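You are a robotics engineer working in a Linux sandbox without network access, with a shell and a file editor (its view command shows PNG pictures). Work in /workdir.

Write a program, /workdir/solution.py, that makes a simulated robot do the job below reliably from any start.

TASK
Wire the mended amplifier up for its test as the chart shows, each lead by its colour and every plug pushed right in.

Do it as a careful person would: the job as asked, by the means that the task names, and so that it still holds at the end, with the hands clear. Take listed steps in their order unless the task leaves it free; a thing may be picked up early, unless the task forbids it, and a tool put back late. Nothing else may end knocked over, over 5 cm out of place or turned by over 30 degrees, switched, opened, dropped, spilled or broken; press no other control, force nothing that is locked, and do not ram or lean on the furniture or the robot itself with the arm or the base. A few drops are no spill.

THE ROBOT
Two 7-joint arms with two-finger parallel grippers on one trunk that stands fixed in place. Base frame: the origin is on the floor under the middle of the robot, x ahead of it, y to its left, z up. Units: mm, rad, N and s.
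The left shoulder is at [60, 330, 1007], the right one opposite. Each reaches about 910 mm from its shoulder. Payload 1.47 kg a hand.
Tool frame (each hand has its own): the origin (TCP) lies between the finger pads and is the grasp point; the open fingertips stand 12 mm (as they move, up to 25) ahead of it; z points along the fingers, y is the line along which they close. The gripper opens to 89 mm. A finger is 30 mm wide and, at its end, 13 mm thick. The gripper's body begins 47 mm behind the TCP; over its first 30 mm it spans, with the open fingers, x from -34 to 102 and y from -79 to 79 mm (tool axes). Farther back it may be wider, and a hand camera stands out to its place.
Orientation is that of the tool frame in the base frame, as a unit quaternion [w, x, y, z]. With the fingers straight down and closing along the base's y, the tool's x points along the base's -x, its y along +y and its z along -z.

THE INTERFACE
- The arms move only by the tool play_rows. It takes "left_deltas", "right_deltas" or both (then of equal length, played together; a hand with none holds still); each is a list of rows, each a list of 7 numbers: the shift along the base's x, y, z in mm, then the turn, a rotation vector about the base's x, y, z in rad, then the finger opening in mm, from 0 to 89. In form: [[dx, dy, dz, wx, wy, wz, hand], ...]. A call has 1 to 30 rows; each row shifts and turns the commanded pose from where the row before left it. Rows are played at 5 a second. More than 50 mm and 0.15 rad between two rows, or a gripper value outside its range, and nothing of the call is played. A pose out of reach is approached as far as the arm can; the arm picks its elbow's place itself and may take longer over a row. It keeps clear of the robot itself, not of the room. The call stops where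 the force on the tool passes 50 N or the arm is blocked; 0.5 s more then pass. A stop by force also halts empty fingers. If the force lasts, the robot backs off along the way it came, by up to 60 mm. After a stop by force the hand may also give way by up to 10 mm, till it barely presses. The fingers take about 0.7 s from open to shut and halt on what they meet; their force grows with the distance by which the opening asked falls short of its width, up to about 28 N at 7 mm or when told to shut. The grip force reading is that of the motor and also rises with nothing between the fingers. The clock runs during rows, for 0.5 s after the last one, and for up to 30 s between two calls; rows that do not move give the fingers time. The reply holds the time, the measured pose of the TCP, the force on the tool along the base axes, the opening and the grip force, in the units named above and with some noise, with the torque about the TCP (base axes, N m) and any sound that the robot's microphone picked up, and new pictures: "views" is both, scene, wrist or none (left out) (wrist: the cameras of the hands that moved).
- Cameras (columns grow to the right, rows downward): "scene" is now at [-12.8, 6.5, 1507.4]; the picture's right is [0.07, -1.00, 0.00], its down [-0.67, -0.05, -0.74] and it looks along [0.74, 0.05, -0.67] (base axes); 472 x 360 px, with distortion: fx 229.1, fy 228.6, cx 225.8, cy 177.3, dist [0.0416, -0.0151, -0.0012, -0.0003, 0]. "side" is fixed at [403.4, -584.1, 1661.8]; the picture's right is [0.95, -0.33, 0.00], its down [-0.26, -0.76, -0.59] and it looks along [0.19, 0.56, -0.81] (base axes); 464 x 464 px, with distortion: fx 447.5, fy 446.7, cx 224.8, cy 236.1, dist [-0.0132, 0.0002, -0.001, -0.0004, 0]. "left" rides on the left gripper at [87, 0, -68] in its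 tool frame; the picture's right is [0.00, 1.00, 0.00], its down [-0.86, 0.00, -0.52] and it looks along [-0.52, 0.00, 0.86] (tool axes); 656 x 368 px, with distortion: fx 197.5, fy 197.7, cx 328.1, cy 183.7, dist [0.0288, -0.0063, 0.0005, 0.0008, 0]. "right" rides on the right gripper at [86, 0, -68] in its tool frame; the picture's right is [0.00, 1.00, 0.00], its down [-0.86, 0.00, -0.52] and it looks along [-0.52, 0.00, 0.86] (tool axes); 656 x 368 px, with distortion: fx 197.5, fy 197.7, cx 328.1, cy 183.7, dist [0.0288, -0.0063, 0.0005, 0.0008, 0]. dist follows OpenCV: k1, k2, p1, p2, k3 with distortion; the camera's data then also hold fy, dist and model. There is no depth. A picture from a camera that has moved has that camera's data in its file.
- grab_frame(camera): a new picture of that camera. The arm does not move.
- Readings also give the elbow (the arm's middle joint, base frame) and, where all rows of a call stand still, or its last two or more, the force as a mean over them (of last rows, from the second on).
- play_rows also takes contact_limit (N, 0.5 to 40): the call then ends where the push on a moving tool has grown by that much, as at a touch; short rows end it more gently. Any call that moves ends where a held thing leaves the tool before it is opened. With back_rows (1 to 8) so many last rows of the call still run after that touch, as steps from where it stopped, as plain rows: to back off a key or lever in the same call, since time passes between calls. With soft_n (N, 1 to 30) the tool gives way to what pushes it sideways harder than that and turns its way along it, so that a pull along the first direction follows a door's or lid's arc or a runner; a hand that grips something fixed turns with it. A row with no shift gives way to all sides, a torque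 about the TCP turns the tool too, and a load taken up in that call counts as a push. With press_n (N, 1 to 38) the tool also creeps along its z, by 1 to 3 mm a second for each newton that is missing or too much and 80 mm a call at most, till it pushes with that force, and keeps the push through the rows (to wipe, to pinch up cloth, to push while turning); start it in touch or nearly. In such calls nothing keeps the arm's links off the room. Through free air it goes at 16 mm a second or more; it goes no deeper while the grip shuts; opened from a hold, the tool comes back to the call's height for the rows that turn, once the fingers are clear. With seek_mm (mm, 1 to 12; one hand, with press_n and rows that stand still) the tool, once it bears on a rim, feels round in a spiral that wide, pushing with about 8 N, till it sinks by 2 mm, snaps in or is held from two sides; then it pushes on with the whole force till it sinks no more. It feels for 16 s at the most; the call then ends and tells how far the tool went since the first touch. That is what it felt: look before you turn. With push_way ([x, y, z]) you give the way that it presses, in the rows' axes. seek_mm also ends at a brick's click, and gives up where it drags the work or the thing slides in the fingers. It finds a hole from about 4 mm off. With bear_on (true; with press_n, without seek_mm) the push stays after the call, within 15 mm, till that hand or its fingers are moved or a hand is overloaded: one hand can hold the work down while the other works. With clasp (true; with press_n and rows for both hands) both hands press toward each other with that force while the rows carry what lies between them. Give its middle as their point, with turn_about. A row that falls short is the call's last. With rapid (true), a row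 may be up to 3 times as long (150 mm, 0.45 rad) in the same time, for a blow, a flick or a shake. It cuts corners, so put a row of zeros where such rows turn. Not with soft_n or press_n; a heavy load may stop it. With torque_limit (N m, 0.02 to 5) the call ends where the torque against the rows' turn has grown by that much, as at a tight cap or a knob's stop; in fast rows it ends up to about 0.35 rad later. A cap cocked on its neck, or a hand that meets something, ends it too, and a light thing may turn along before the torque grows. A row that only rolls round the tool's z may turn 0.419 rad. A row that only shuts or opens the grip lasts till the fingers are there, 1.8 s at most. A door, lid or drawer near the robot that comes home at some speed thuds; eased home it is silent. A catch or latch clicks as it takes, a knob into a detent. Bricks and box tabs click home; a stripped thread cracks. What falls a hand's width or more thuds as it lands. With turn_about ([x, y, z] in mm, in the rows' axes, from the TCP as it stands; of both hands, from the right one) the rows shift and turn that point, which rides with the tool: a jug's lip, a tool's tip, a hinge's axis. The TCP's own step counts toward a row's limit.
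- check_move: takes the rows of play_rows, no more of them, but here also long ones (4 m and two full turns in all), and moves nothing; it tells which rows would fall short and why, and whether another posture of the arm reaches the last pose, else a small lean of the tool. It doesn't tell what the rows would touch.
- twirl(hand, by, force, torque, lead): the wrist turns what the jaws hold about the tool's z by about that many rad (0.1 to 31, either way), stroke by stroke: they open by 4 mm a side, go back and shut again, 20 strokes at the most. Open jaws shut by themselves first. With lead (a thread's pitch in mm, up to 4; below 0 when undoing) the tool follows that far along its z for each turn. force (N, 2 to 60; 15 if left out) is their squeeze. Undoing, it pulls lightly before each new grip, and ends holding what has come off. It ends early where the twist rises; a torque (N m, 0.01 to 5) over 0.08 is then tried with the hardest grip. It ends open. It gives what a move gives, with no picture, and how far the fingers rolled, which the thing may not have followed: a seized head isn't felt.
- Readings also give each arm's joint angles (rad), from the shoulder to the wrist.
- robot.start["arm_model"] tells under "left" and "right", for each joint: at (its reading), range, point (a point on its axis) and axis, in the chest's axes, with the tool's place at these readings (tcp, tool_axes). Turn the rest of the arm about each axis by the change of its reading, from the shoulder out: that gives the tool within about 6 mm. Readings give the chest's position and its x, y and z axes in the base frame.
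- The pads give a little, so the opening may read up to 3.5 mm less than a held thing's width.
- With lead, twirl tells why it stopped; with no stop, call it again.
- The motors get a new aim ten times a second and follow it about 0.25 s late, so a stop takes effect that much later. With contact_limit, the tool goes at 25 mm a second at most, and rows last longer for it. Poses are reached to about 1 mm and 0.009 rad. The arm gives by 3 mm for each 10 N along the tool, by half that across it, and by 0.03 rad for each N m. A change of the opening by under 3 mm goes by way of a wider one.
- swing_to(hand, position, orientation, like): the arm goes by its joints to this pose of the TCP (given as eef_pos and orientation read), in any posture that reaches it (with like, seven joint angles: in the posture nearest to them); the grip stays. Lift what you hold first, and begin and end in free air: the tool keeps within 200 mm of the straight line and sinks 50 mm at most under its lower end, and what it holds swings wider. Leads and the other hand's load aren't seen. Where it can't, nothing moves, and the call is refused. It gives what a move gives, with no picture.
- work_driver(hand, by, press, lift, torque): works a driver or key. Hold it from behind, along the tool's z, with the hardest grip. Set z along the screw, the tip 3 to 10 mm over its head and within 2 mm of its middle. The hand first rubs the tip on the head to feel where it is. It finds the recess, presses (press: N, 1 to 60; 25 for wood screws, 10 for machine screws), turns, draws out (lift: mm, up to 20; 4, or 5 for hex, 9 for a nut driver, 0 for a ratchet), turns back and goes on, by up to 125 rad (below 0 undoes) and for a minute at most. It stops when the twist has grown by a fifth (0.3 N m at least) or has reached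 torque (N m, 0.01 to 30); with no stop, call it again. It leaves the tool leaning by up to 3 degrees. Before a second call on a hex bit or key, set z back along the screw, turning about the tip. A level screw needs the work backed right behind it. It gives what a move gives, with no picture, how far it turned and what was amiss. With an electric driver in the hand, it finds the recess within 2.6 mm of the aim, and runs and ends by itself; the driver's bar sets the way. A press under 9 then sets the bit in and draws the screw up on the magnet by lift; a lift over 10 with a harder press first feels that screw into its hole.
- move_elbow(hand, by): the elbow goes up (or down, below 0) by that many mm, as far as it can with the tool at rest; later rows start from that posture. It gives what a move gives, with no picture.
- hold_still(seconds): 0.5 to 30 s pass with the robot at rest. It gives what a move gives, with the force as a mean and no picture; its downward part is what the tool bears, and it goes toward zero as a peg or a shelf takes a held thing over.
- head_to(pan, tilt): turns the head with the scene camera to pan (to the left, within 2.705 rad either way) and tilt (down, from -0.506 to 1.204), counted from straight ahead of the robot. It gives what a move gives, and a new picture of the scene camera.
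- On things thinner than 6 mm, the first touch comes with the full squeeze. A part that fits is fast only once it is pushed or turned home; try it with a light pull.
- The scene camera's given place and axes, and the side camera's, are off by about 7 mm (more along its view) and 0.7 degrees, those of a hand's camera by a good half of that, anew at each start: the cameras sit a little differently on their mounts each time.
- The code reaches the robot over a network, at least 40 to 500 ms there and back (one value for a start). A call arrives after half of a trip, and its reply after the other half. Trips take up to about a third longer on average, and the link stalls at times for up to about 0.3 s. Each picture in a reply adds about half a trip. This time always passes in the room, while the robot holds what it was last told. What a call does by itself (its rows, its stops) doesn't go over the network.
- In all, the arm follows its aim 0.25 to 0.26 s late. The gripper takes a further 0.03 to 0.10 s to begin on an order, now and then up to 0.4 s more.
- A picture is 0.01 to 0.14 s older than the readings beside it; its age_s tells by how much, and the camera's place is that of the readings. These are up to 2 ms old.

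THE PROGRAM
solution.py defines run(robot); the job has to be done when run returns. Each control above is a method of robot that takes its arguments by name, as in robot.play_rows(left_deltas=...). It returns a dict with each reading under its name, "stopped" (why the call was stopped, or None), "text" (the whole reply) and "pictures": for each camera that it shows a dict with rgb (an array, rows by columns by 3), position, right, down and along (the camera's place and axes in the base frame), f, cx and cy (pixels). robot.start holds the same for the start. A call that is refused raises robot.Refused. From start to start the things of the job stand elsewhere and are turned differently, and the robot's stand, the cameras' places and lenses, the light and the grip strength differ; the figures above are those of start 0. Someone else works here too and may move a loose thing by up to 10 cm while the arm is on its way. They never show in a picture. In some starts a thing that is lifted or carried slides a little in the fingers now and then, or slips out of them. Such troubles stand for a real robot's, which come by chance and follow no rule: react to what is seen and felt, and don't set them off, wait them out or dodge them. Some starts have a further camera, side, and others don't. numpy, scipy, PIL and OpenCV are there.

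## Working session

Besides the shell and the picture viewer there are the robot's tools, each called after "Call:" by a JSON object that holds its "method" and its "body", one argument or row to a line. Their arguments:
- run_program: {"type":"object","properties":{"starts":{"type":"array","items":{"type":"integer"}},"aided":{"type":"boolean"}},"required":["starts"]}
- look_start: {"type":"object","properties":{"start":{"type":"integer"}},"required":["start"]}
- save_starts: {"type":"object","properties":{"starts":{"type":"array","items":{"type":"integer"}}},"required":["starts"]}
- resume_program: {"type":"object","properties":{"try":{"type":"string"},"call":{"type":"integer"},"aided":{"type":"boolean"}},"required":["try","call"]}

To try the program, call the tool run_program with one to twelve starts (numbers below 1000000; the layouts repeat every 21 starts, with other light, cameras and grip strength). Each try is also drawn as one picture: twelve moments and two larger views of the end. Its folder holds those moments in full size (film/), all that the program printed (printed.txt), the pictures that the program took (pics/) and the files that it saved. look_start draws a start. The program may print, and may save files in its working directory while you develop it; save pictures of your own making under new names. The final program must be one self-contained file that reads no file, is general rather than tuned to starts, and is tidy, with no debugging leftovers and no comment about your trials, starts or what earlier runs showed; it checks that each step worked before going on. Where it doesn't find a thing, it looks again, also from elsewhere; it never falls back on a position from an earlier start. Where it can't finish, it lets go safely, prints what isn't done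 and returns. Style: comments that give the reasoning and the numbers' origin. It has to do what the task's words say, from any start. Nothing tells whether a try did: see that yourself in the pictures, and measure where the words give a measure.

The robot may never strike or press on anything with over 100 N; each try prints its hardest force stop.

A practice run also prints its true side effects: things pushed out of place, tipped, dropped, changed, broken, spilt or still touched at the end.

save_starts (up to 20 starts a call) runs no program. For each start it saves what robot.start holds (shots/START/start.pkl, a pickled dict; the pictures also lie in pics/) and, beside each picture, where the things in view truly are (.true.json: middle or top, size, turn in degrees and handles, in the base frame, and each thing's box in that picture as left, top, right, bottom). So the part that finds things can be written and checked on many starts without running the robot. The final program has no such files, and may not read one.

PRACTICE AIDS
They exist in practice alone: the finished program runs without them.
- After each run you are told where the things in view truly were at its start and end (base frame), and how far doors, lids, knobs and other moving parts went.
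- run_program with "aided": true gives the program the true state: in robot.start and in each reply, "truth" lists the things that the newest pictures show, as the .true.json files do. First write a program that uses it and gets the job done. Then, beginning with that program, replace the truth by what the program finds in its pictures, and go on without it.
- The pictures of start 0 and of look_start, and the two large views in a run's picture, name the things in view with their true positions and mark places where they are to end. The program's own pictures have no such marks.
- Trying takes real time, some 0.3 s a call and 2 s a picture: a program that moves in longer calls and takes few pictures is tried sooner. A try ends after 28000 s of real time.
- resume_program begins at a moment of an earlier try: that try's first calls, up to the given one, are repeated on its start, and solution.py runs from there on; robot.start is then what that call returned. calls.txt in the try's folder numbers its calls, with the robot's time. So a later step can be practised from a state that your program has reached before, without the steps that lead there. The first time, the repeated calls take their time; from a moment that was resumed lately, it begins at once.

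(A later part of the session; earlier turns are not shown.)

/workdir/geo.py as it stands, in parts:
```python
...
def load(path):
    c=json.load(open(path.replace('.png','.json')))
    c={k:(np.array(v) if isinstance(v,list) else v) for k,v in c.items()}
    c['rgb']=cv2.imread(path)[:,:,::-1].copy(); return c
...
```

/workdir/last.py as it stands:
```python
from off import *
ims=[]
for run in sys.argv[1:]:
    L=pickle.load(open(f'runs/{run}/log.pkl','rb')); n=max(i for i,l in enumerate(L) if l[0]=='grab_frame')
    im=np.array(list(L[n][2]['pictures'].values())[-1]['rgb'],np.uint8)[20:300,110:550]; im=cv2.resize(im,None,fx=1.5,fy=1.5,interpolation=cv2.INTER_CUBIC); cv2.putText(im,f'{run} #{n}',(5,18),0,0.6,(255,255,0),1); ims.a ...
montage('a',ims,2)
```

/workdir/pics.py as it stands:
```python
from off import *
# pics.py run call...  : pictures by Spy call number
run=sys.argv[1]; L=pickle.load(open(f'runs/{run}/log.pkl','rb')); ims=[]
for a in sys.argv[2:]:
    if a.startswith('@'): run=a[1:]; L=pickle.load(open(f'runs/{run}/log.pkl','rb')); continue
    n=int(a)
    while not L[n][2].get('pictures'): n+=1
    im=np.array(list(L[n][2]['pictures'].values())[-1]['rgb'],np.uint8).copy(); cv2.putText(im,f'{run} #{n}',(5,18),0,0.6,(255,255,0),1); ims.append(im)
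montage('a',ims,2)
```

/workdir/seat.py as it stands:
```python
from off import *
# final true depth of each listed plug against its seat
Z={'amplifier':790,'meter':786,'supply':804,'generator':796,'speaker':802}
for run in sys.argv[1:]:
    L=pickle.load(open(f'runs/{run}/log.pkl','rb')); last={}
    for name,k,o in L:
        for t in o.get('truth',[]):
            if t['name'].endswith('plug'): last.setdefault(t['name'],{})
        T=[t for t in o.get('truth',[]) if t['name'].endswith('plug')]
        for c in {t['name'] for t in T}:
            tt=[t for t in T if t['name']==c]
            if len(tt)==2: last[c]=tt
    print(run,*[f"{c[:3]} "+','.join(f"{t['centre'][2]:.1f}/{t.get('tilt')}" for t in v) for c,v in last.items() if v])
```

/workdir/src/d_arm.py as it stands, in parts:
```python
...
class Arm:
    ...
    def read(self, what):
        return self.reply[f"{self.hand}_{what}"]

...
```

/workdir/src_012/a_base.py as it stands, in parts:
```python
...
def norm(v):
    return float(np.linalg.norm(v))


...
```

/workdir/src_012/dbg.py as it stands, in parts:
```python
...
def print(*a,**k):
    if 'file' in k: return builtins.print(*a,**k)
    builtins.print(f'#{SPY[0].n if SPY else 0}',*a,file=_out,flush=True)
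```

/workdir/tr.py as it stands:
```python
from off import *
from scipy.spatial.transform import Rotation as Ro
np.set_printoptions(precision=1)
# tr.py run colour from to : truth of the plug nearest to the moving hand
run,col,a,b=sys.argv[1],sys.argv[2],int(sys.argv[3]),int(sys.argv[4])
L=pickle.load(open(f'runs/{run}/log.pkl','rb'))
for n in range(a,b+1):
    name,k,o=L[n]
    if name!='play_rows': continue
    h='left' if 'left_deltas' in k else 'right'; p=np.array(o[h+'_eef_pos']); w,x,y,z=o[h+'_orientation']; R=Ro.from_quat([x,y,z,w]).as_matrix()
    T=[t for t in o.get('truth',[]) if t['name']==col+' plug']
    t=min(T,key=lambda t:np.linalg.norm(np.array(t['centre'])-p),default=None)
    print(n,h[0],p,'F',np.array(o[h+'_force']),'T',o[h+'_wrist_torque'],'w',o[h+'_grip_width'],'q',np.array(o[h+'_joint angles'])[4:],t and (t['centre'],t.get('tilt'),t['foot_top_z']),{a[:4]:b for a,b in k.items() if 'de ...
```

```bash
cd /workdir; cat > n.sh <<'E'
# condensed notes: only the unusual lines
for r in "$@"; do for d in runs/${r}*; do echo "== $d"; grep -E "TROUBLE|CRASH|MISSING|real time|seek.*False|snap False|unplug|put down|carry:|heard|refused|Error|sweep st|check: bare (\[.+\]|.*True)|flip [0-9]+ lean -?[0-9]" $d/notes.txt | sed 's/ \+/ /g' | cut -c1-${W:-130}; done; done
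E
bash n.sh 013; python3 seat.py $(ls runs | grep 013); grep -h push: runs/013_start3/notes.txt | sed 's/ \+/ /g' | cut -c1-170
```

```text
== runs/013_start1
#302 left takes (579,155,747.2 y156 d0 s0.97) cost 424 flip 0 lean -24
#309 put down 6.430960269559795 (554,159,747.2 y130 d0 s1.00)
#317 left takes (556,159,747.2 y149 d0 s0.97) cost 412 flip 0 lean -12
#324 put down 7.466225430110829 (554,189,747.2 y125 d0 s1.00)
#416 MISSING []
#416 real time 1251
== runs/013_start3
#49 unplug amplifier V+
#55 ['heard: pop']
#164 seek: [-2.4 0.1 3. ] False
#169 push: snap False w 11.5 [-5.8 -2.6 12.5] 2.4 [-4.2 -4.4 17.2] 1.6 [-8.3 -7. 25.7] 0.7 [-4.1 -3.5 24.1] 0.5 [-3.2 -3.1 25.1] 0
#177 push: snap False w 11.6 [-8.2 -4.4 11.6] 2.5 [-9. -5.2 19.5] 1.8 [-7.5 -4.4 23.2] 1.3 [-6.3 -3.1 26. ] 1.0
#180 sweep stopped 28 0 [-3.9, 1.5, -0.3]
#187 push: snap False w 11.6 [-9.3 -2.9 16.4] 2.8 [-9.6 -4.2 21.8] 2.0 [-6.4 -3.8 24.9] 0.9 [-4.6 -1.7 25.4] 0.7
#190 sweep stopped 28 0 [-4.5, 0.3, 1.1]
#197 push: snap False w 11.6 [-1. 1.3 10. ] 4.4 [-5.6 -1.5 16.7] 2.4 [-8. -3.7 21.5] 1.9 [-8.2 -3.1 26.9] 1.4
#206 push: snap False w 11.7 [-7.7 -1. 12.5] 3.5 [-7.4 -0.9 19.9] 2.6 [-9.3 -2.7 23.9] 1.6 [-7.4 -0.2 24. ] 1.5 [-3.8 -2.1 26.3] 1
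#209 sweep stopped 28 0 [-4.3, 1.6, -0.7]
#238 seek: [-2.6 0.9 6.1] False
#412 seek: [-3. 1.2 1.1] False
#417 push: snap False w 11.5 [-7.3 4.3 12.9] 0.8 [-7.9 4.8 17.8] -0.2 [-6.1 4.5 22.2] -1.1 [-4.3 3.6 24.5] -1.8 [-2.2 3.4 25.7] -2
#425 push: snap False w 11.6 [-8.1 7.6 15.3] 3.3 [-6.9 7. 21.3] 2.8 [-7.1 6.1 24.8] 2.3 [-6.3 6. 27.1] 1.8
#473 check: bare ['supply 0 V'] popped False
#484 push: snap False w 11.5 [-7.3 5.5 12.9] -0.5 [-6.9 4.7 22.9] -0.8 [-7.5 5.7 26.8] -1.2 [-4.4 3.7 25.8] -1.2
#492 MISSING []
#492 real time 1567
== runs/013_start4
#86 seek: [-3.3 -0.4 4.5] False
#92 push: snap False w 11.7 [-3.4 0.5 14.4] 4.0 [ 0.1 1. 19.8] 2.0 [-0.7 1.7 23.3] -0.8 [-0.3 1.1 24.2] -2.2 [ 0.5 -0.2 24.5] -3.5
#108 left takes (592,209,747.5 y127 d0 s0.97) cost 427 flip 0 lean -24
#115 put down 8.43240374073792 (556,200,747.5 y140 d0 s1.00)
#166 push: snap False w 11.4 [-4.5 -6.6 12. ] 6.0 [-7.2 -6.1 17.5] 4.1 [-6.2 -4.6 19.7] 2.1 [-8. -7.1 24.9] 1.1 [-5. -4.9 25.5] 1.
#175 push: snap False w 11.7 [-9.1 -8.3 14.4] 4.1 [-6. -6.7 19.3] 3.4 [-8.8 -6.6 24.2] 3.0 [-4.1 -3.7 24.5] 2.8 [-2.2 -3. 25.3] 2.
#237 seek: [-3.7 -0.2 3.3] False
#242 push: snap False w 11.6 [-5.2 0.8 14.4] 2.8 [-2. -0.4 22.2] 1.5 [-1.4 0.3 22.5] -0.4 [ 0.2 0.6 24.5] -2.9 [-0.4 0.7 27.1] -4.
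#270 seek: [-3.3 -0.6 3.9] False
#305 left takes (586,212,747.5 y126 d0 s0.97) cost 419 flip 180 lean 0
#312 put down 12.909381814568857 (556,260,747.5 y130 d0 s1.00)
#343 right takes (737,-248,747.5 y-170 d0 s0.96) cost 420 flip 0 lean -12
#350 put down 21.418074322194222 (631,-250,747.5 y-180 d0 s1.00)
#373 seek: [-2.4 -0.4 0.3] False
#378 push: snap False w 11.4 [-6.6 -4.4 13.7] -0.1 [-6.4 -6.3 18.9] -1.2 [-5.7 -4.8 23.5] -2.3 [-3.4 -2.9 24.2] -2.5 [-3. -2.5 26.
#386 push: snap False w 11.5 [-7.7 -4.9 14.8] 2.8 [-8.4 -7.9 22.5] 2.3 [-5.2 -5.3 24.2] 1.9 [-5.1 -5.3 26.1] 1.6
#432 left takes (680,606,747.5 y-146 d0 s0.95) cost 412 flip 0 lean -12
#439 put down 18.872960048099692 (631,530,747.5 y-123 d0 s1.00)
#502 check: bare ['supply 0 V'] popped False
#511 push: snap False w 11.8 [-10.8 4.4 22.8] 3.3 [-8.6 3.3 26.5] 2.3
#519 MISSING []
#519 real time 1609
== runs/013_start6
#42 push: snap False w 11.6 [-7.4 4.8 14.4] 2.7 [-9.5 5. 23. ] 1.5 [-7.3 4.7 24.6] 1.3 [-6.6 5. 26.6] 1.2
#50 push: snap False w 11.5 [-8.8 8.1 16.5] 2.5 [-9. 7.1 21.4] 2.3 [-9.7 5.1 25.1] 2.0 [-7.3 3.9 26.3] 1.8
#169 push: snap False w 11.8 [-8.8 -4.5 16.6] 1.8 [-8.7 -5.2 23.9] 0.9 [-8.1 -3. 24.7] 0.7 [-5. -3. 26.2] 0.5
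#178 push: snap False w 11.9 [-7.4 -2.7 14.5] 2.2 [-9.1 -4.9 20.7] 1.7 [-8.8 -4.5 25.4] 1.2 [-5.4 -2.5 24.1] 1.0 [-5.1 -3.2 25.7] 
#273 left takes (780,324,747.3 y-150 d0 s0.97) cost 432 flip 180 lean 12
#280 put down 34.0190732937034 (680,459,747.3 y127 d0 s1.00)
#297 TROUBLE green lead: the plug is not where it was seen
#319 TROUBLE green lead: the plug is not where it was seen
#341 TROUBLE green lead: the plug is not where it was seen
#363 TROUBLE green lead: the plug is not where it was seen
#385 TROUBLE green lead: the plug is not where it was seen
#407 TROUBLE green lead: the plug is not where it was seen
#429 TROUBLE green lead: the plug is not where it was seen
#451 TROUBLE green lead: the plug is not where it was seen
#473 TROUBLE green lead: the plug is not where it was seen
#495 TROUBLE green lead: the plug is not where it was seen
#517 TROUBLE green lead: the plug is not where it was seen
#637 TROUBLE green lead: the fingers did not close on one plug
#646 TROUBLE green lead: the hand did not get down to the plug
#658 TROUBLE green lead: the fingers did not close on one plug
#670 TROUBLE green lead: the fingers did not close on one plug
#682 TROUBLE green lead: the fingers did not close on one plug
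#694 TROUBLE green lead: the fingers did not close on one plug
#706 TROUBLE green lead: the fingers did not close on one plug
#718 TROUBLE green lead: the fingers did not close on one plug
#730 TROUBLE green lead: the fingers did not close on one plug
#742 TROUBLE green lead: the fingers did not close on one plug
#754 TROUBLE green lead: the fingers did not close on one plug
#766 TROUBLE green lead: the fingers did not close on one plug
#786 TROUBLE green lead: the fingers did not close on one plug
#798 TROUBLE green lead: the fingers did not close on one plug
#810 TROUBLE green lead: the fingers did not close on one plug
#819 TROUBLE green lead: the hand did not get down to the plug
#831 TROUBLE green lead: the fingers did not close on one plug
#843 TROUBLE green lead: the fingers did not close on one plug
#855 TROUBLE green lead: the fingers did not close on one plug
#867 TROUBLE green lead: the fingers did not close on one plug
#879 TROUBLE green lead: the fingers did not close on one plug
#891 TROUBLE green lead: the fingers did not close on one plug
#903 TROUBLE green lead: the fingers did not close on one plug
#915 TROUBLE green lead: the fingers did not close on one plug
#927 MISSING ['generator COM', 'amplifier COM']
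#927 real time 2180
013_start1 red 790.0/0,804.0/0 bla 790.0/0,804.0/0 yel 796.0/1,790.0/0 gre 790.0/0,796.0/1 blu 786.0/0,790.0/0
013_start3 red 804.0/1,791.0/0 bla 804.0/1,792.0/1 yel 796.0/0,790.0/0 gre 790.0/1,796.0/0 blu 786.0/0,790.0/0
013_start4 red 804.0/1,790.0/0 bla 804.0/1,790.0/0 yel 796.0/0,794.0/1 gre 790.0/1,796.0/0 blu 786.0/1,793.0/0
013_start6 red 804.0/1,790.0/0 bla 790.0/0,804.0/1 yel 796.0/0,790.0/1 gre 748.0/90,748.0/87 blu 790.0/1,786.0/1
#41 push: snap True w 11.6 [-6.3 2.9 12.4] -0.5* [-7.8 4. 17.8] -0.7* [-3.6 2.9 18.2] -0.5*
#66 push: snap True w 11.5 [-5.7 3.9 13.6] -0.7* [-6.3 2.8 16.9] -0.9* [-4. 2.8 17.1] -1.0*
#90 push: snap True w 11.5 [-6.3 3.2 7.1] -0.0* [-8.3 2.6 15.5] -1.3* [-7.5 2.8 18.4] -1.5* [-2.6 2.1 16.8] -1.5*
#116 push: snap True w 11.8 [-0.8 1.4 11.6] -2.2* [-3.3 2. 17.5] -2.3*
#140 push: snap True w 11.4 [-4. 5.2 8.6] 1.7* [-8.2 6.3 15.2] 0.5* [-4.9 4.5 16.1] 0.3* [-3.6 1.9 19.2] 0.2*
#169 push: snap False w 11.5 [-5.8 -2.6 12.5] 2.4 [-4.2 -4.4 17.2] 1.6 [-8.3 -7. 25.7] 0.7 [-4.1 -3.5 24.1] 0.5 [-3.2 -3.1 25.1] 0.3
#177 push: snap False w 11.6 [-8.2 -4.4 11.6] 2.5 [-9. -5.2 19.5] 1.8 [-7.5 -4.4 23.2] 1.3 [-6.3 -3.1 26. ] 1.0
#187 push: snap False w 11.6 [-9.3 -2.9 16.4] 2.8 [-9.6 -4.2 21.8] 2.0 [-6.4 -3.8 24.9] 0.9 [-4.6 -1.7 25.4] 0.7
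#197 push: snap False w 11.6 [-1. 1.3 10. ] 4.4 [-5.6 -1.5 16.7] 2.4 [-8. -3.7 21.5] 1.9 [-8.2 -3.1 26.9] 1.4
#206 push: snap False w 11.7 [-7.7 -1. 12.5] 3.5 [-7.4 -0.9 19.9] 2.6 [-9.3 -2.7 23.9] 1.6 [-7.4 -0.2 24. ] 1.5 [-3.8 -2.1 26.3] 1.3
#217 push: snap True w 11.7 [-6.2 -1.4 11.2] 4.4 [-8.6 -3.8 15.8] 1.5* [-4.7 -1.5 15.6] 1.4* [-5.8 -3.2 17.1] 1.1* [-3.8 -0.3 19.5] 0.6*
#241 push: snap True w 11.7 [-6.1 -0.8 18.8] 5.1 [-2.6 -0.7 22.6] 2.9 [ 1.3 0.4 19.9] -1.3*
#269 push: snap True w 11.9 [-2.8 2.9 9.6] 2.2 [-4.8 4.2 14.3] -1.4* [-6.1 2.6 19.2] -1.5*
#292 push: snap True w 11.6 [-4.5 -0.8 12.6] -1.3* [-3.3 0.6 16.6] -2.2*
#318 push: snap True w 11.6 [-3.5 0.1 11.4] 1.4* [-6.5 -2. 16.2] 1.2* [-6.5 -2.9 19.7] 1.0* [-4. -0.9 18.3] 1.0*
#341 push: snap True w 11.6 [-5.9 -2.1 13.1] -1.0* [-5. -1. 16.6] -1.4*
#366 push: snap True w 11.6 [-1.9 -0.1 10.6] -0.6* [-1.8 1.4 16.4] -0.8*
#388 push: snap True w 12.4 [-8.7 -0.4 17.5] 0.2* [-3.8 -0.8 18.3] 0.2*
#417 push: snap False w 11.5 [-7.3 4.3 12.9] 0.8 [-7.9 4.8 17.8] -0.2 [-6.1 4.5 22.2] -1.1 [-4.3 3.6 24.5] -1.8 [-2.2 3.4 25.7] -2.0
#425 push: snap False w 11.6 [-8.1 7.6 15.3] 3.3 [-6.9 7. 21.3] 2.8 [-7.1 6.1 24.8] 2.3 [-6.3 6. 27.1] 1.8
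#438 push: snap True w 11.6 [-6.6 6.1 13.6] 0.7* [-4.8 3.8 17.7] 0.5*
#461 push: snap True w 12.4 [-5.1 -0.5 11.7] 0.3* [-3.4 -0.6 16.8] 0.1*
#484 push: snap False w 11.5 [-7.3 5.5 12.9] -0.5 [-6.9 4.7 22.9] -0.8 [-7.5 5.7 26.8] -1.2 [-4.4 3.7 25.8] -1.2
```

```bash
cd /workdir; cat > hist.py <<'E'
from off import *
# hist.py run colour x y : history of the true height of the plug near a socket
run,col,x,y=sys.argv[1],sys.argv[2],float(sys.argv[3]),float(sys.argv[4])
L=pickle.load(open(f'runs/{run}/log.pkl','rb')); prev=None; out=[]
for n,(name,k,o) in enumerate(L):
    T=[t for t in o.get('truth',[]) if t['name']==col+' plug' and abs(t['centre'][1]-y)<4 and abs(t['centre'][0]-x)<4]
    snd=[l[7:] for l in o.get('text','').split('\n') if l.startswith('heard')]
    if T and (T[0]['centre'][2]!=prev): prev=T[0]['centre'][2]; out.append(f"#{n} {prev:.0f}{snd[0] if snd else ''}")
print(run,col,*out)
E
python3 hist.py 013_start3 red 715 105; python3 hist.py 013_start3 black 715 75; python3 hist.py 013_start4 yellow 670 155; python3 hist.py 013_start4 blue 715 65;  python3 hist.py 013_start3 black 670 165;  python3 hist.py 013_start6 red 715 55; python3 last.py 013_start1 013_start3 013_start4 013_start6
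```

```text
013_start3 red #35 811 #37 803 #38 790snap #55 815pop #60 812 #61 810 #62 803 #63 790snap #190 791
013_start3 black #161 810 #162 809 #163 804 #164 793 #167 792 #179 805 #181 810 #182 809 #183 797 #184 793 #185 792 #189 805 #191 811 #192 810 #193 800 #194 795 #195 793 #196 792 #198 793 #203 792 #207 793 #208 807 #210 811 #211 810 #212 797 #213 794 #214 791snap #218 792
013_start4 yellow #234 812 #235 811 #236 805 #237 795 #239 794 #240 793 #241 792 #265 794
013_start4 blue #83 812 #84 811 #85 804 #86 794 #88 793 #89 792 #96 793 #97 792 #116 793
013_start3 black #235 825 #236 824 #237 817 #238 811 #239 810 #240 808 #241 804snap
013_start6 red #36 812 #37 811 #38 797 #39 793 #40 792 #46 793 #47 792 #52 806 #59 810 #61 800 #62 791snap #63 790
```

View /workdir/v/a.png

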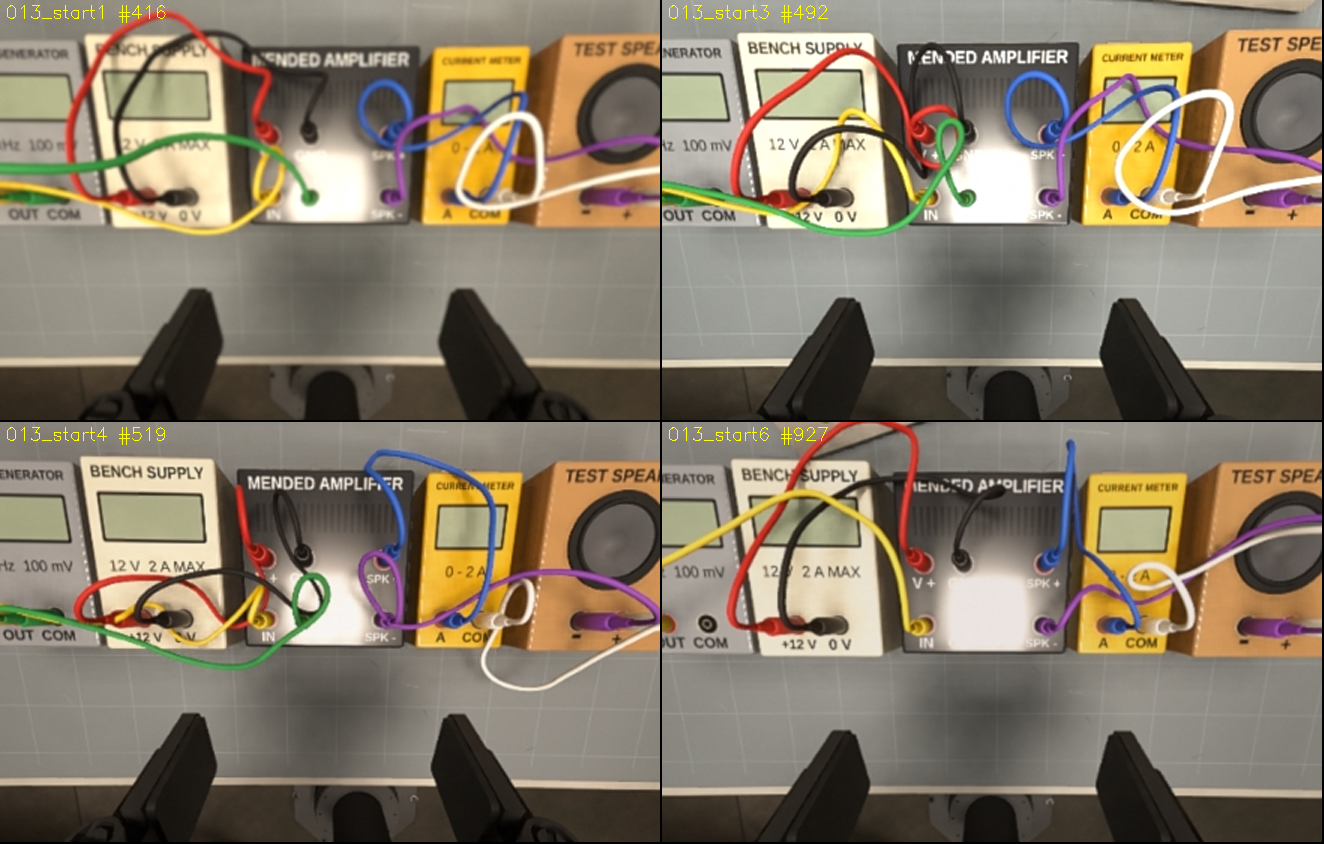

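```bash
cd /workdir; grep -E "^#(8[4-9]|9[0-9]|10[0-3]|23[6-9]|24[0-9]|25[0-5]) " runs/013_start4/notes.txt | sed 's/ \+/ /g' | cut -c1-250; grep -E "^#(9[3-9]|100) " runs/013_start4/calls.log | sed 's/q=\[[^]]*\]//' | cut -c1-150; python3 tr.py 013_start4 blue 92 101 | sed 's/ q \[[^]]*\]//' | cut -c1-170;  grep -E "^#(27[0-9]|28[0-9]|29[0-9]|62[0-9]|63[0-9]|64[0-9]|65[0-9]) " runs/013_start6/notes.txt | sed 's/ \+/ /g' | cut -c1-170
```

```text
#85 entry: off [-0.1 -1.1] left 14.9 F [-1.1 1.1 0.3]
#86 seek: [-3.3 -0.4 4.5] False
#92 push: snap False w 11.7 [-3.4 0.5 14.4] 4.0 [ 0.1 1. 19.8] 2.0 [-0.7 1.7 23.3] -0.8 [-0.3 1.1 24.2] -2.2 [ 0.5 -0.2 24.5] -3.5 [-0.5 0.9 26.8] -4.7
#100 push: snap True w 11.8 [-3.6 -0.5 14.6] 3.6 [-6. -0.6 22.4] 2.8 [-4.2 -1.6 25. ] 2.6 [-1.7 -0.2 27.8] 2.4*
#236 entry: off [-0.1 -0.1] left 14.3 F [0.6 0.1 0.7]
#237 seek: [-3.7 -0.2 3.3] False
#242 push: snap False w 11.6 [-5.2 0.8 14.4] 2.8 [-2. -0.4 22.2] 1.5 [-1.4 0.3 22.5] -0.4 [ 0.2 0.6 24.5] -2.9 [-0.4 0.7 27.1] -4.1
#249 push: snap True w 11.6 [-3.8 -2.6 15.6] 3.0 [-6. 0.4 22.5] 2.1 [-5.1 1.1 25. ] 1.9*
#93 play_ t=226.8 l n=2 p=[691.8 65.4 804.4] F=[-1. -1.3 1.5] w=11.7 
#94 play_ t=228.1 l n=2 p=[691.7 66.5 803.9] F=[ 0.5 -0.2 0. ] w=17.3 
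#95 play_ t=229.5 l n=4 p=[698.6 66.4 811.2] F=[ 0.3 -0.4 -0.1] w=17.3 
#96 play_ t=231.2 l n=2 p=[698.5 65.2 811.7] F=[ 1.5 -1.8 1.9] w=11.8 
#97 play_ t=233.0 l n=6 p=[698. 65.3 811.3] F=[-3.6 -0.5 14.6] w=11.8 
#98 play_ t=234.8 l n=5 p=[697.8 65.4 810.5] F=[-6. -0.6 22.4] w=11.8 
#99 play_ t=236.2 l n=4 p=[697.6 65.4 810.3] F=[-4.2 -1.6 25. ] w=11.8 
#100 play_ t=237.5 l n=3 p=[697.5 65.5 810.1] F=[-1.7 -0.2 27.8] w=11.8  >> ['heard: snap']
92 l [690.9  65.  803.2] F [-0.5  0.9 26.8] T [0.07, -0.47, 0.07] w 11.7 ([714.0, 65.0, 792.0], 3, [771.0, 813.0]) {} 
93 l [691.8  65.4 804.4] F [-1.  -1.3  1.5] T [-0.07, -0.06, -0.07] w 11.7 ([715.0, 65.0, 792.0], 0, [771.0, 813.0]) {} 
94 l [691.7  66.5 803.9] F [ 0.5 -0.2  0. ] T [0.0, 0.04, 0.01] w 17.3 ([715.0, 65.0, 792.0], 1, [771.0, 813.0]) {} 
95 l [698.6  66.4 811.2] F [ 0.3 -0.4 -0.1] T [-0.01, -0.03, 0.0] w 17.3 ([715.0, 65.0, 792.0], 1, [771.0, 813.0]) {} 
96 l [698.5  65.2 811.7] F [ 1.5 -1.8  1.9] T [-0.1, -0.02, -0.05] w 11.8 ([715.0, 65.0, 793.0], 1, [771.0, 814.0]) {} 
97 l [698.   65.3 811.3] F [-3.6 -0.5 14.6] T [-0.05, -0.07, -0.03] w 11.8 ([715.0, 65.0, 792.0], 2, [771.0, 814.0]) {} 
98 l [697.8  65.4 810.5] F [-6.  -0.6 22.4] T [-0.04, -0.19, -0.04] w 11.8 ([714.0, 65.0, 792.0], 2, [770.0, 813.0]) {} 
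99 l [697.6  65.4 810.3] F [-4.2 -1.6 25. ] T [-0.04, -0.26, 0.02] w 11.8 ([714.0, 65.0, 792.0], 2, [770.0, 813.0]) {} 
100 l [697.5  65.5 810.1] F [-1.7 -0.2 27.8] T [-0.03, -0.37, -0.01] w 11.8 ([714.0, 65.0, 792.0], 2, [770.0, 813.0]) {} SNAP
101 l [698.4  65.3 811.3] F [ 3.5 -3.2  2.2] T [-0.13, -0.22, -0.06] w 11.8 ([715.0, 65.0, 792.0], 1, [771.0, 813.0]) {} 
#273 green look [110.6 315.8] [(780,324,747.3 y-150 d0 s0.97), (754,369,747.3 y-150 d0 s0.97)]
#273 left takes (780,324,747.3 y-150 d0 s0.97) cost 432 flip 180 lean 12
#277 measured (780,325,747.9 y-150 d-1 s0.97) low 0.3
#280 take: short 0.3 past 5.5 width 11.6 shoulder [19.4 0. 18.1] angle -166.6
#280 put down 34.0190732937034 (680,459,747.3 y127 d0 s1.00)
#289 green look [ 10. 450.] []
#291 green look [ -0. 420.] []
#293 green look [-90. 200.] [(739,381,747.3 y-82 d0 s0.87)]
#293 left takes (739,381,747.3 y-82 d0 s0.87) cost 182 flip 0 lean None
#297 measured (739,381,747.0 y-80 d5 s0.46) low -1.6
#297 TROUBLE green lead: the plug is not where it was seen
#625 check: bare [] popped False
#629 green look [ 69.6 372.2] [(754,365,747.3 y-66 d0 s0.96), (728,371,747.3 y-89 d0 s0.94)]
#629 left takes (728,371,747.3 y-89 d0 s0.94) cost -6 flip 0 lean None
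#633 measured (728,371,748.3 y-88 d2 s0.88) low 0.5
#635 take: short 9.9 past -4.0 width 22.0 shoulder [-19.1 -0. 33.3] angle 8.3
#637 TROUBLE green lead: the fingers did not close on one plug
#641 green look [ 84. 356.2] [(754,366,747.3 y-66 d0 s0.96), (729,372,747.3 y-89 d0 s0.92)]
#641 left takes (754,366,747.3 y-66 d0 s0.96) cost 7 flip 0 lean None
#645 measured (754,365,747.6 y-65 d2 s0.93) low -0.1
#646 TROUBLE green lead: the hand did not get down to the plug
#650 green look [ 84.5 356.9] [(754,366,747.3 y-65 d0 s0.96), (729,370,747.3 y-87 d0 s0.93)]
#650 left takes (754,366,747.3 y-65 d0 s0.96) cost 202 flip 0 lean None
#654 measured (754,366,747.7 y-65 d1 s0.95) low 0.2
#656 take: short 11.7 past -6.0 width 22.0 shoulder [-19.1 -0. 35.7] angle 8.3
#658 TROUBLE green lead: the fingers did not close on one plug
```

```bash
cd /workdir; cat zoom.py; python3 zoom.py "013_start4:105:amplifier SPK+" "013_start4:109:amplifier SPK+" "013_start4:111:amplifier SPK+" "013_start4:251:amplifier IN" "013_start4:258:amplifier IN" "013_start4:260:amplifier IN" "013_start3:219:amplifier GND" "013_start3:227:amplifier GND" "013_start3:229:amplifier GND"
```

```text
from off import *
g=source('a_base','b_bench','c_leads'); globals().update({k:v for k,v in g.items() if not k.startswith('__')})
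# zoom.py run:call:socket ...
ims=[]; C={}
for a in sys.argv[1:]:
    run,n,name=a.split(':'); n=int(n)
    if run not in C: C[run]=replay(run,g)
    b,V=C[run]; k=min(k for k in V if k>=n); v=V[k][0]; u,w=v.pixels(b.socket(name))
    im=cv2.getRectSubPix(v.rgb,(110,90),(float(u),float(w))); im=cv2.resize(im,None,fx=4,fy=4,interpolation=cv2.INTER_CUBIC)
    cv2.circle(im,(220,180),3,(255,0,255),-1); cv2.putText(im,f'{run} #{k} {name}',(5,18),0,0.5,(0,255,255),1); ims.append(im)
montage('a',ims,3)
```

View /workdir/v/a.png

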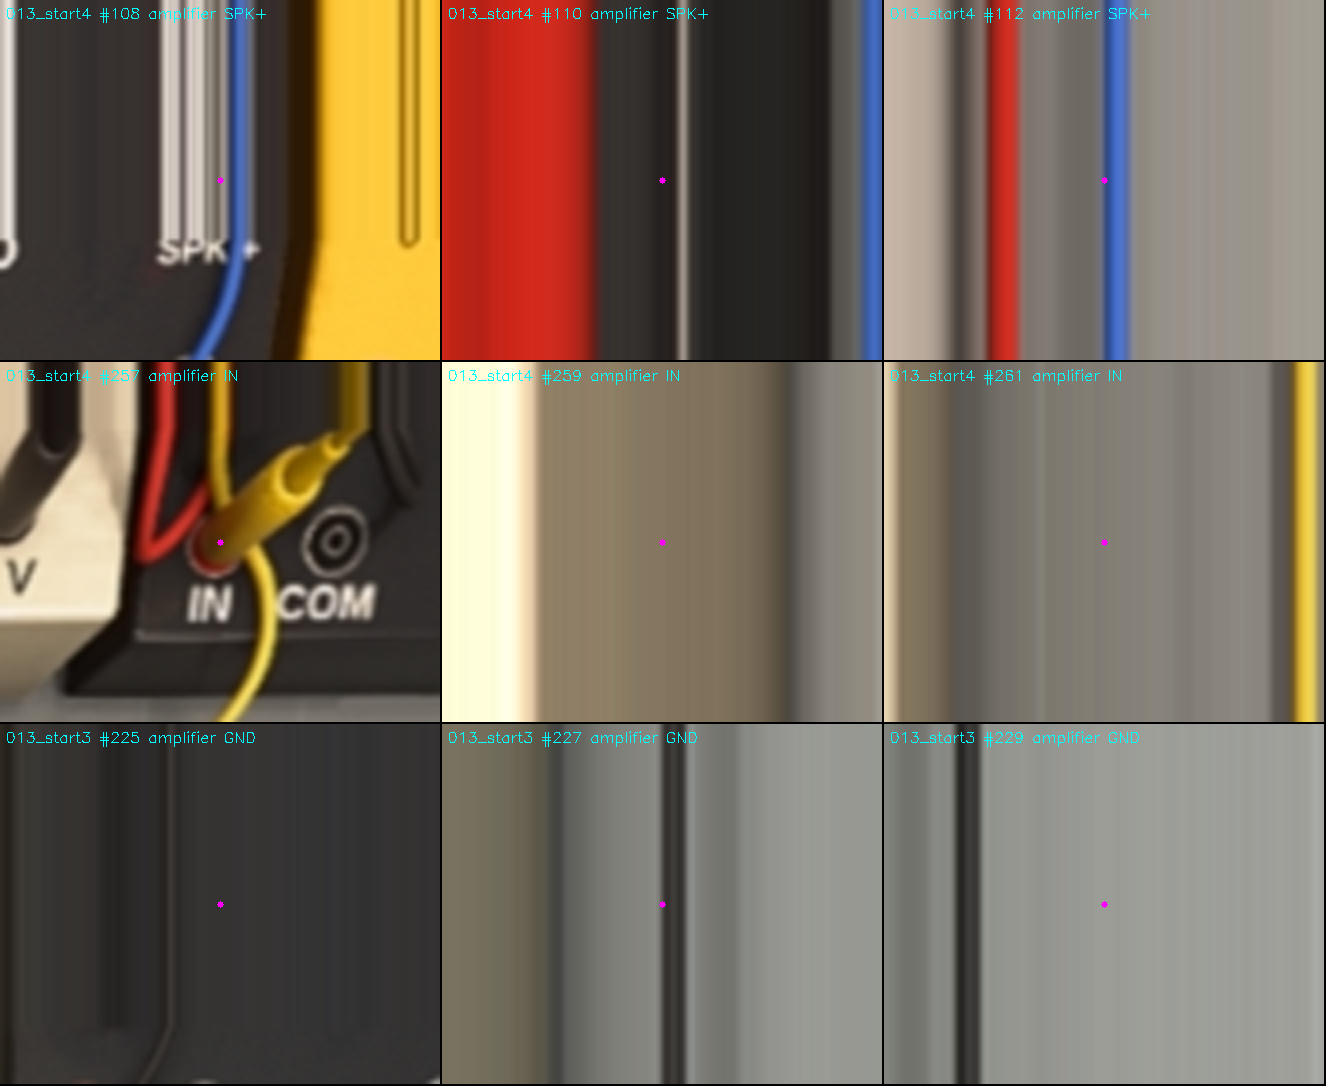

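```bash
cd /workdir; python3 pics.py 013_start6 273 289 293 629 631 643; grep -E "^#(28[0-7]|63[3-7]|64[5-7]) " runs/013_start6/calls.log | cut -c1-250; python3 tr.py 013_start6 green 280 286 | sed 's/ q \[[^]]*\]//' | cut -c1-170; grep -n "force" runs/013_start6/calls.log | cut -c1-60
```

```text
#280 play_ t=570.7 l n=2 p=[780.5 323.9 769.7] F=[-0.4 0.3 0.1] w=11.6 q=[-0.2 1. 0.4 1.1 -0.5 0.9 -2.3]
#281 play_ t=575.1 l n=30 p=[737.6 378.3 831.1] F=[-0.2 -0.6 0. ] w=11.6 q=[-0. 1.3 0. 0.4 -0.2 1.6 -0.7] >> ['left hand out of reach, approached as far as the arm can: row 18 (row 18: the arm is stretched; short by 4.0 mm and 0.14 rad)']
#282 play_ t=576.1 l n=10 p=[733.1 382.1 830.8] F=[0.7 0.7 0.5] w=11.6 q=[-0. 1.3 0. 0.4 -0.2 1.6 -0.6] >> ['left hand out of reach, approached as far as the arm can: row 2 (row 2: the arm is stretched; short by 4.0 mm and 0.14 rad)']
#283 play_ cont=3 t=580.0 l n=18 p=[733.2 382.7 775.9] F=[-0.3 0.1 0.4] w=11.6 q=[-0. 1.2 -0. 0.6 -0.1 1.5 -0.6] >> ["stopped in row 17 (left hand): contact's line, as far along as t"]
#284 play_ t=581.2 l n=2 p=[733.2 382. 775.7] F=[-0.4 -1.5 0.4] w=21.8 q=[-0. 1.2 -0. 0.6 -0.1 1.5 -0.6]
#285 play_ t=582.7 l n=4 p=[731. 382.5 844.9] F=[-0.1 0.1 0.8] w=21.8 q=[-0. 1.3 -0. 0.4 -0.1 1.7 -0.6]
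#286 play_ t=583.5 l n=4 p=[730.8 382.4 844.7] F=[-1.1 0.4 -0.4] w=21.8 q=[-0. 1.3 -0. 0.4 -0.1 1.7 -0.6] >> ['left hand out of reach, approached as far as the arm can: row 1 (row 1: the arm is stretched; short by 40.0 mm and 0.0 rad)']
#287 swing t=586.5 l n=0 p=[ 349.7 459.9 1059.8] F=[ 0.6 -0.2 0.3] w=21.8 q=[-0. -0.6 -0.3 2.3 -0.2 1.4 0.2]
#633 grab_ came=left
#634 play_ t=1185.1 l n=15 p=[729.5 378.5 777.8] F=[-0.9 0. 3.5] w=22.5 q=[ 0.1 1. -0.4 1.2 0.5 1.1 1.2]
#635 play_ cont=3 t=1186.5 l n=8 p=[729.8 378.8 778.2] F=[-1.2 -0.1 1.6] w=22.0 q=[ 0.1 1. -0.4 1.2 0.5 1.1 1.2] >> ["stopped in row 4 (left hand): contact's line, as far along as th"]
#636 play_ t=1187.5 l n=2 p=[728.5 378.5 778.1] F=[0. 0.1 1.5] w=22.0 q=[ 0.1 1. -0.4 1.2 0.5 1.1 1.2]
#637 play_ t=1188.8 l n=4 p=[728.5 377.9 848.3] F=[-0.9 0.6 -0.9] w=22.3 q=[ 0.1 0.9 -0.4 1.1 0.5 1.2 1.3]
#645 grab_ came=left
#646 play_ t=1205.5 l n=18 p=[753.2 371.9 780. ] F=[-0.7 -0.3 2.7] w=21.7 q=[ 0.2 1.1 -0.5 1.1 0.6 1.1 1.7] >> ['stops so far: 1, the hardest at 50 N', 'stopped in row 18 (left hand): the force on the tool passed its limit at 50 N (the readings are f
#647 play_ t=1208.0 l n=6 p=[750.4 371.7 999.4] F=[-0.6 0.7 -0.8] w=21.7 q=[-0.1 1.1 -0. 0.3 0.1 1.7 1.9] >> ['stops so far: 1, the hardest at 50 N']
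280 l [780.5 323.9 769.7] F [-0.4  0.3  0.1] T [0.02, -0.03, 0.01] w 11.6 ([772.0, 319.0, 748.0], 90, [742.0, 754.0]) {} 
281 l [737.6 378.3 831.1] F [-0.2 -0.6  0. ] T [0.01, -0.05, 0.04] w 11.6 ([745.0, 372.0, 809.0], 92, [803.0, 816.0]) {} 
282 l [733.1 382.1 830.8] F [0.7 0.7 0.5] T [-0.02, -0.03, 0.0] w 11.6 ([741.0, 377.0, 809.0], 92, [802.0, 815.0]) {} 
283 l [733.2 382.7 775.9] F [-0.3  0.1  0.4] T [0.01, -0.03, -0.01] w 11.6 ([741.0, 378.0, 754.0], 92, [747.0, 760.0]) {'cont': 3} 
284 l [733.2 382.  775.7] F [-0.4 -1.5  0.4] T [-0.04, 0.06, 0.01] w 21.8 ([737.0, 376.0, 751.0], 92, [744.0, 759.0]) {} 
285 l [731.  382.5 844.9] F [-0.1  0.1  0.8] T [0.0, -0.05, -0.02] w 21.8 ([738.0, 368.0, 751.0], 92, [745.0, 758.0]) {} 
286 l [730.8 382.4 844.7] F [-1.1  0.4 -0.4] T [0.01, 0.01, 0.02] w 21.8 ([738.0, 368.0, 751.0], 92, [745.0, 758.0]) {} 
646:#646 play_ t=1205.5 l n=18 p=[753.2 371.9 780. ] F=[-0.7
819:#819 play_ t=1505.7 l n=18 p=[751.6 373.1 779.4] F=[0.1 
```

View /workdir/v/a.png

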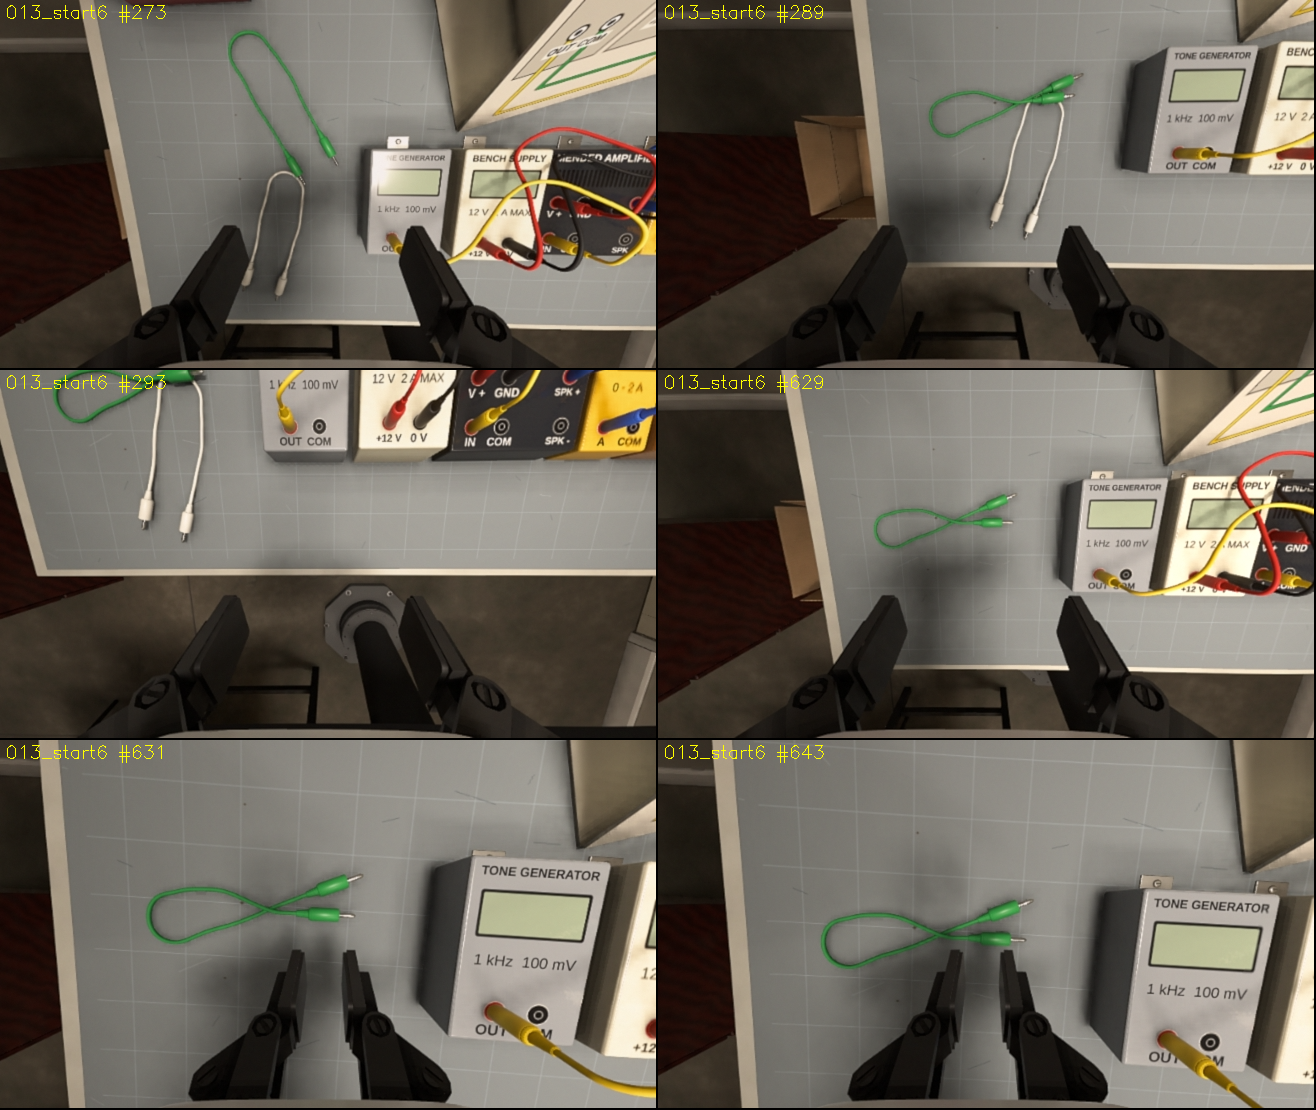

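```bash
cd /workdir; cat > t17.py <<'E'
from off import *
import re
from scipy.spatial.transform import Rotation as Ro
np.set_printoptions(precision=1,suppress=True)
R=[]
for run in sys.argv[1:]:
    L=pickle.load(open(f'runs/{run}/log.pkl','rb')); N=open(f'runs/{run}/notes.txt').read().split('\n'); hold=None
    for i,l in enumerate(N):
        m=re.match(r'#(\d+) (\w+) look',l)
        if m: col=m[2]
        m=re.match(r'#(\d+) +take: short (\S+) past (\S+) width (\S+) shoulder \[(.*)\] angle (\S+)',l)
        if m: hold=(int(m[1]),float(m[2]),float(m[4]),np.array(m[5].split(),float),float(m[6])); dip=re.search(r' d(\S+)',N[i-1])[1]
        if 'trail at' in l: kind='first'
        if 'throw back' in l: kind='second'
        if 'unplug' in l: hold=None
        m=re.match(r'#(\d+) +entry: .* left (\S+)',l)
        if m and hold and col not in('white','purple'):
            out=[]
            for n in (hold[0],hold[0]+1,int(m[1])-1):
                name,k,o=L[n]; h='left' if 'left_deltas' in k else 'right'; p=np.array(o[h+'_eef_pos']); w,x,y,z=o[h+'_orientation']; A=Ro.from_quat([x,y,z,w]).as_matrix()
                t=min([t for t in o['truth'] if t['name']==col+' plug'],key=lambda t:np.linalg.norm(np.array(t['centre'])-p),default=None)
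                a=np.radians(hold[4]); est=hold[3]-6*np.array([-np.cos(a),0,np.sin(a)])
                out.append(A.T@(np.array(t['centre'])-p)-est if t else np.full(3,np.nan))
            R.append((kind,float(m[2])>11.5,*out))
            if float(m[2])>11.5 or abs(out[2][0])>2.5: print(run[2:],col,kind,'short',hold[1],'w',hold[2],'dip',dip,'ang',hold[4],'grip',out[0],'lift',out[1],'hover',out[2],'tilt',t['tilt'],'left',m[2])
            hold=None
for kind in('first','second'):
    X=np.array([np.r_[r[2],r[4]] for r in R if r[0]==kind]); print(kind,len(X),np.nanmean(X,0),np.nanstd(X,0))
E
python3 t17.py $(ls runs | grep -E "01[23]")
```

```text
2_start0 red first short 0.4 w 11.6 dip -1 ang 8.3 grip [ 0.3  0.2 -0.5] lift [-0.3  0.2 -0.3] hover [-0.3  0.1  0.3] tilt 0 left 12.4
2_start0 blue first short 0.1 w 11.5 dip -2 ang 7.7 grip [-0.9 -0.1  0.3] lift [-1.  -0.5  0.8] hover [-0.9 -0.2  0.8] tilt 1 left 12.0
2_start0 black first short 0.3 w 11.6 dip -2 ang 8.1 grip [-2.5  0.1  0.5] lift [-2.1 -0.6  0.7] hover [-2.5 -0.   0.6] tilt 1 left 9.7
2_start0 green first short 0.4 w 11.6 dip -1 ang 7.9 grip [ 0.2 -0.4 -0.4] lift [ 0.1 -0.4 -0.7] hover [ 0.8  0.  -0.4] tilt 7 left 13.7
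2_start13 red second short -1.5 w 11.6 dip 15 ang 15.2 grip [-3.5  0.3  2.5] lift [-4.1 -0.1  2.5] hover [-3.4  0.4  2.2] tilt 0 left 17.6
2_start13 green first short 0.3 w 12.0 dip 0 ang 7.9 grip [ 4.4  0.1 -1.2] lift [ 3.9  0.2 -1.5] hover [ 3.7  0.1 -1.5] tilt 1 left 7.3
2_start2 red second short -1.3 w 12.1 dip 16 ang 15.7 grip [-1.5 -0.4  3. ] lift [-1.7  0.4  2.3] hover [-1.7 -0.   3.1] tilt 0 left 12.2
2_start2 yellow second short 0.1 w 11.2 dip 10 ang 10.1 grip [-0.5 -0.6  0.5] lift [-0.7 -0.3 -0.3] hover [-0.2 -0.1  0.5] tilt 4 left 14.1
2_start5 red second short 0.4 w 12.1 dip 15 ang 15.3 grip [-2.7 -0.2  0.4] lift [-2.6  0.3 -0.1] hover [-1.7 -0.1  0.3] tilt 1 left 14.3
2_start5 blue first short 0.3 w 11.4 dip 0 ang 7.8 grip [ 1.1 -0.2 -0.7] lift [ 0.2 -0.1 -1. ] hover [ 0.3 -0.  -0.7] tilt 8 left 13.0
2_start5 green first short 0.5 w 11.5 dip -0 ang 8.1 grip [ 0.1  0.5 -0.4] lift [ 0.3 -0.2 -0.2] hover [0.1 0.6 0. ] tilt 0 left 13.3
3_start1 red first short 0.6 w 11.6 dip -1 ang 8.5 grip [-1.8 -0.   0. ] lift [-0.8  0.2  0.4] hover [-0.9  0.4 -0.5] tilt 5 left 13.7
3_start1 blue second short 0.7 w 11.6 dip 2 ang 8.1 grip [-0.2 -0.2 -0.5] lift [-0.7 -0.2 -0.2] hover [-0.  -0.2  0.2] tilt 1 left 14.0
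3_start1 yellow first short 0.5 w 11.8 dip -2 ang 7.8 grip [-0.8 -0.3 -0.1] lift [-0.8  0.4  0.1] hover [-0.4  0.5 -0.1] tilt 0 left 12.3
3_start1 yellow second short 0.6 w 12.3 dip 8 ang 8.0 grip [-0.3 -0.2 -1. ] lift [-0.3  0.4 -1.4] hover [-0.2 -0.3 -1.1] tilt 1 left 14.0
3_start3 red first short 0.3 w 11.6 dip -1 ang 8.0 grip [-0.2 -0.6 -0.2] lift [-0.7  0.3  0.2] hover [-0.4  0.4  0.1] tilt 0 left 13.8
3_start3 blue first short 0.2 w 11.8 dip -0 ang 7.7 grip [ 0.5  0.2 -0.5] lift [1.1 0.3 0.1] hover [ 0.9 -0.1 -0. ] tilt 1 left 11.9
3_start3 black first short 0.3 w 11.5 dip -2 ang 8.0 grip [-1.9  0.6  0.5] lift [-1.6 -0.1  0.9] hover [-1.4  0.   0.6] tilt 1 left 16.7
3_start3 black second short 0.3 w 11.7 dip 4 ang 8.0 grip [-0.1  0.1 -1.1] lift [-0.6 -0.3 -1.3] hover [-0.4 -0.1 -0.9] tilt 7 left 13.7
3_start3 yellow second short 0.3 w 11.6 dip -2 ang 7.7 grip [-0.8 -0.1  0.4] lift [-0.7 -0.5  0.3] hover [-0.8 -0.1  0.8] tilt 2 left 13.2
3_start3 green first short 0.2 w 11.6 dip -2 ang 8.2 grip [-1.6 -0.4  0.4] lift [-1.2 -0.4  0.2] hover [-1.3 -0.5  0.7] tilt 2 left 15.1
3_start4 blue first short 0.6 w 11.7 dip -3 ang 8.4 grip [-0.7 -0.2  0.6] lift [-1.5 -0.2  0.8] hover [-0.9 -0.2  0.8] tilt 2 left 14.9
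3_start4 yellow first short 0.1 w 11.6 dip -3 ang 8.0 grip [ 0.7 -0.   0.4] lift [ 0.2 -0.   0.7] hover [ 0.2 -0.4  0.8] tilt 2 left 14.3
3_start4 yellow second short 0.3 w 12.0 dip -2 ang 8.0 grip [-0.4  0.2  0.3] lift [-0.2 -0.5  0.2] hover [ 0.3  0.5 -0. ] tilt 2 left 14.9
3_start4 green first short 0.1 w 11.4 dip -2 ang 8.0 grip [-1.2  0.6  0.4] lift [-1.   0.4  0.5] hover [-1.4 -0.5  0.7] tilt 1 left 14.9
3_start6 blue first short 0.3 w 11.6 dip -0 ang 8.3 grip [ 0.5  0.4 -0.7] lift [ 0.1  0.  -1. ] hover [ 0.4  0.3 -0.6] tilt 4 left 14.3
first 39 [ 0.   0.  -0.2  0.   0.1 -0.1] [1.1 0.3 0.4 1.  0.3 0.5]
second 39 [-0.3  0.  -0.  -0.2  0.1  0.1] [0.9 0.3 1.  0.9 0.2 0.9]
```

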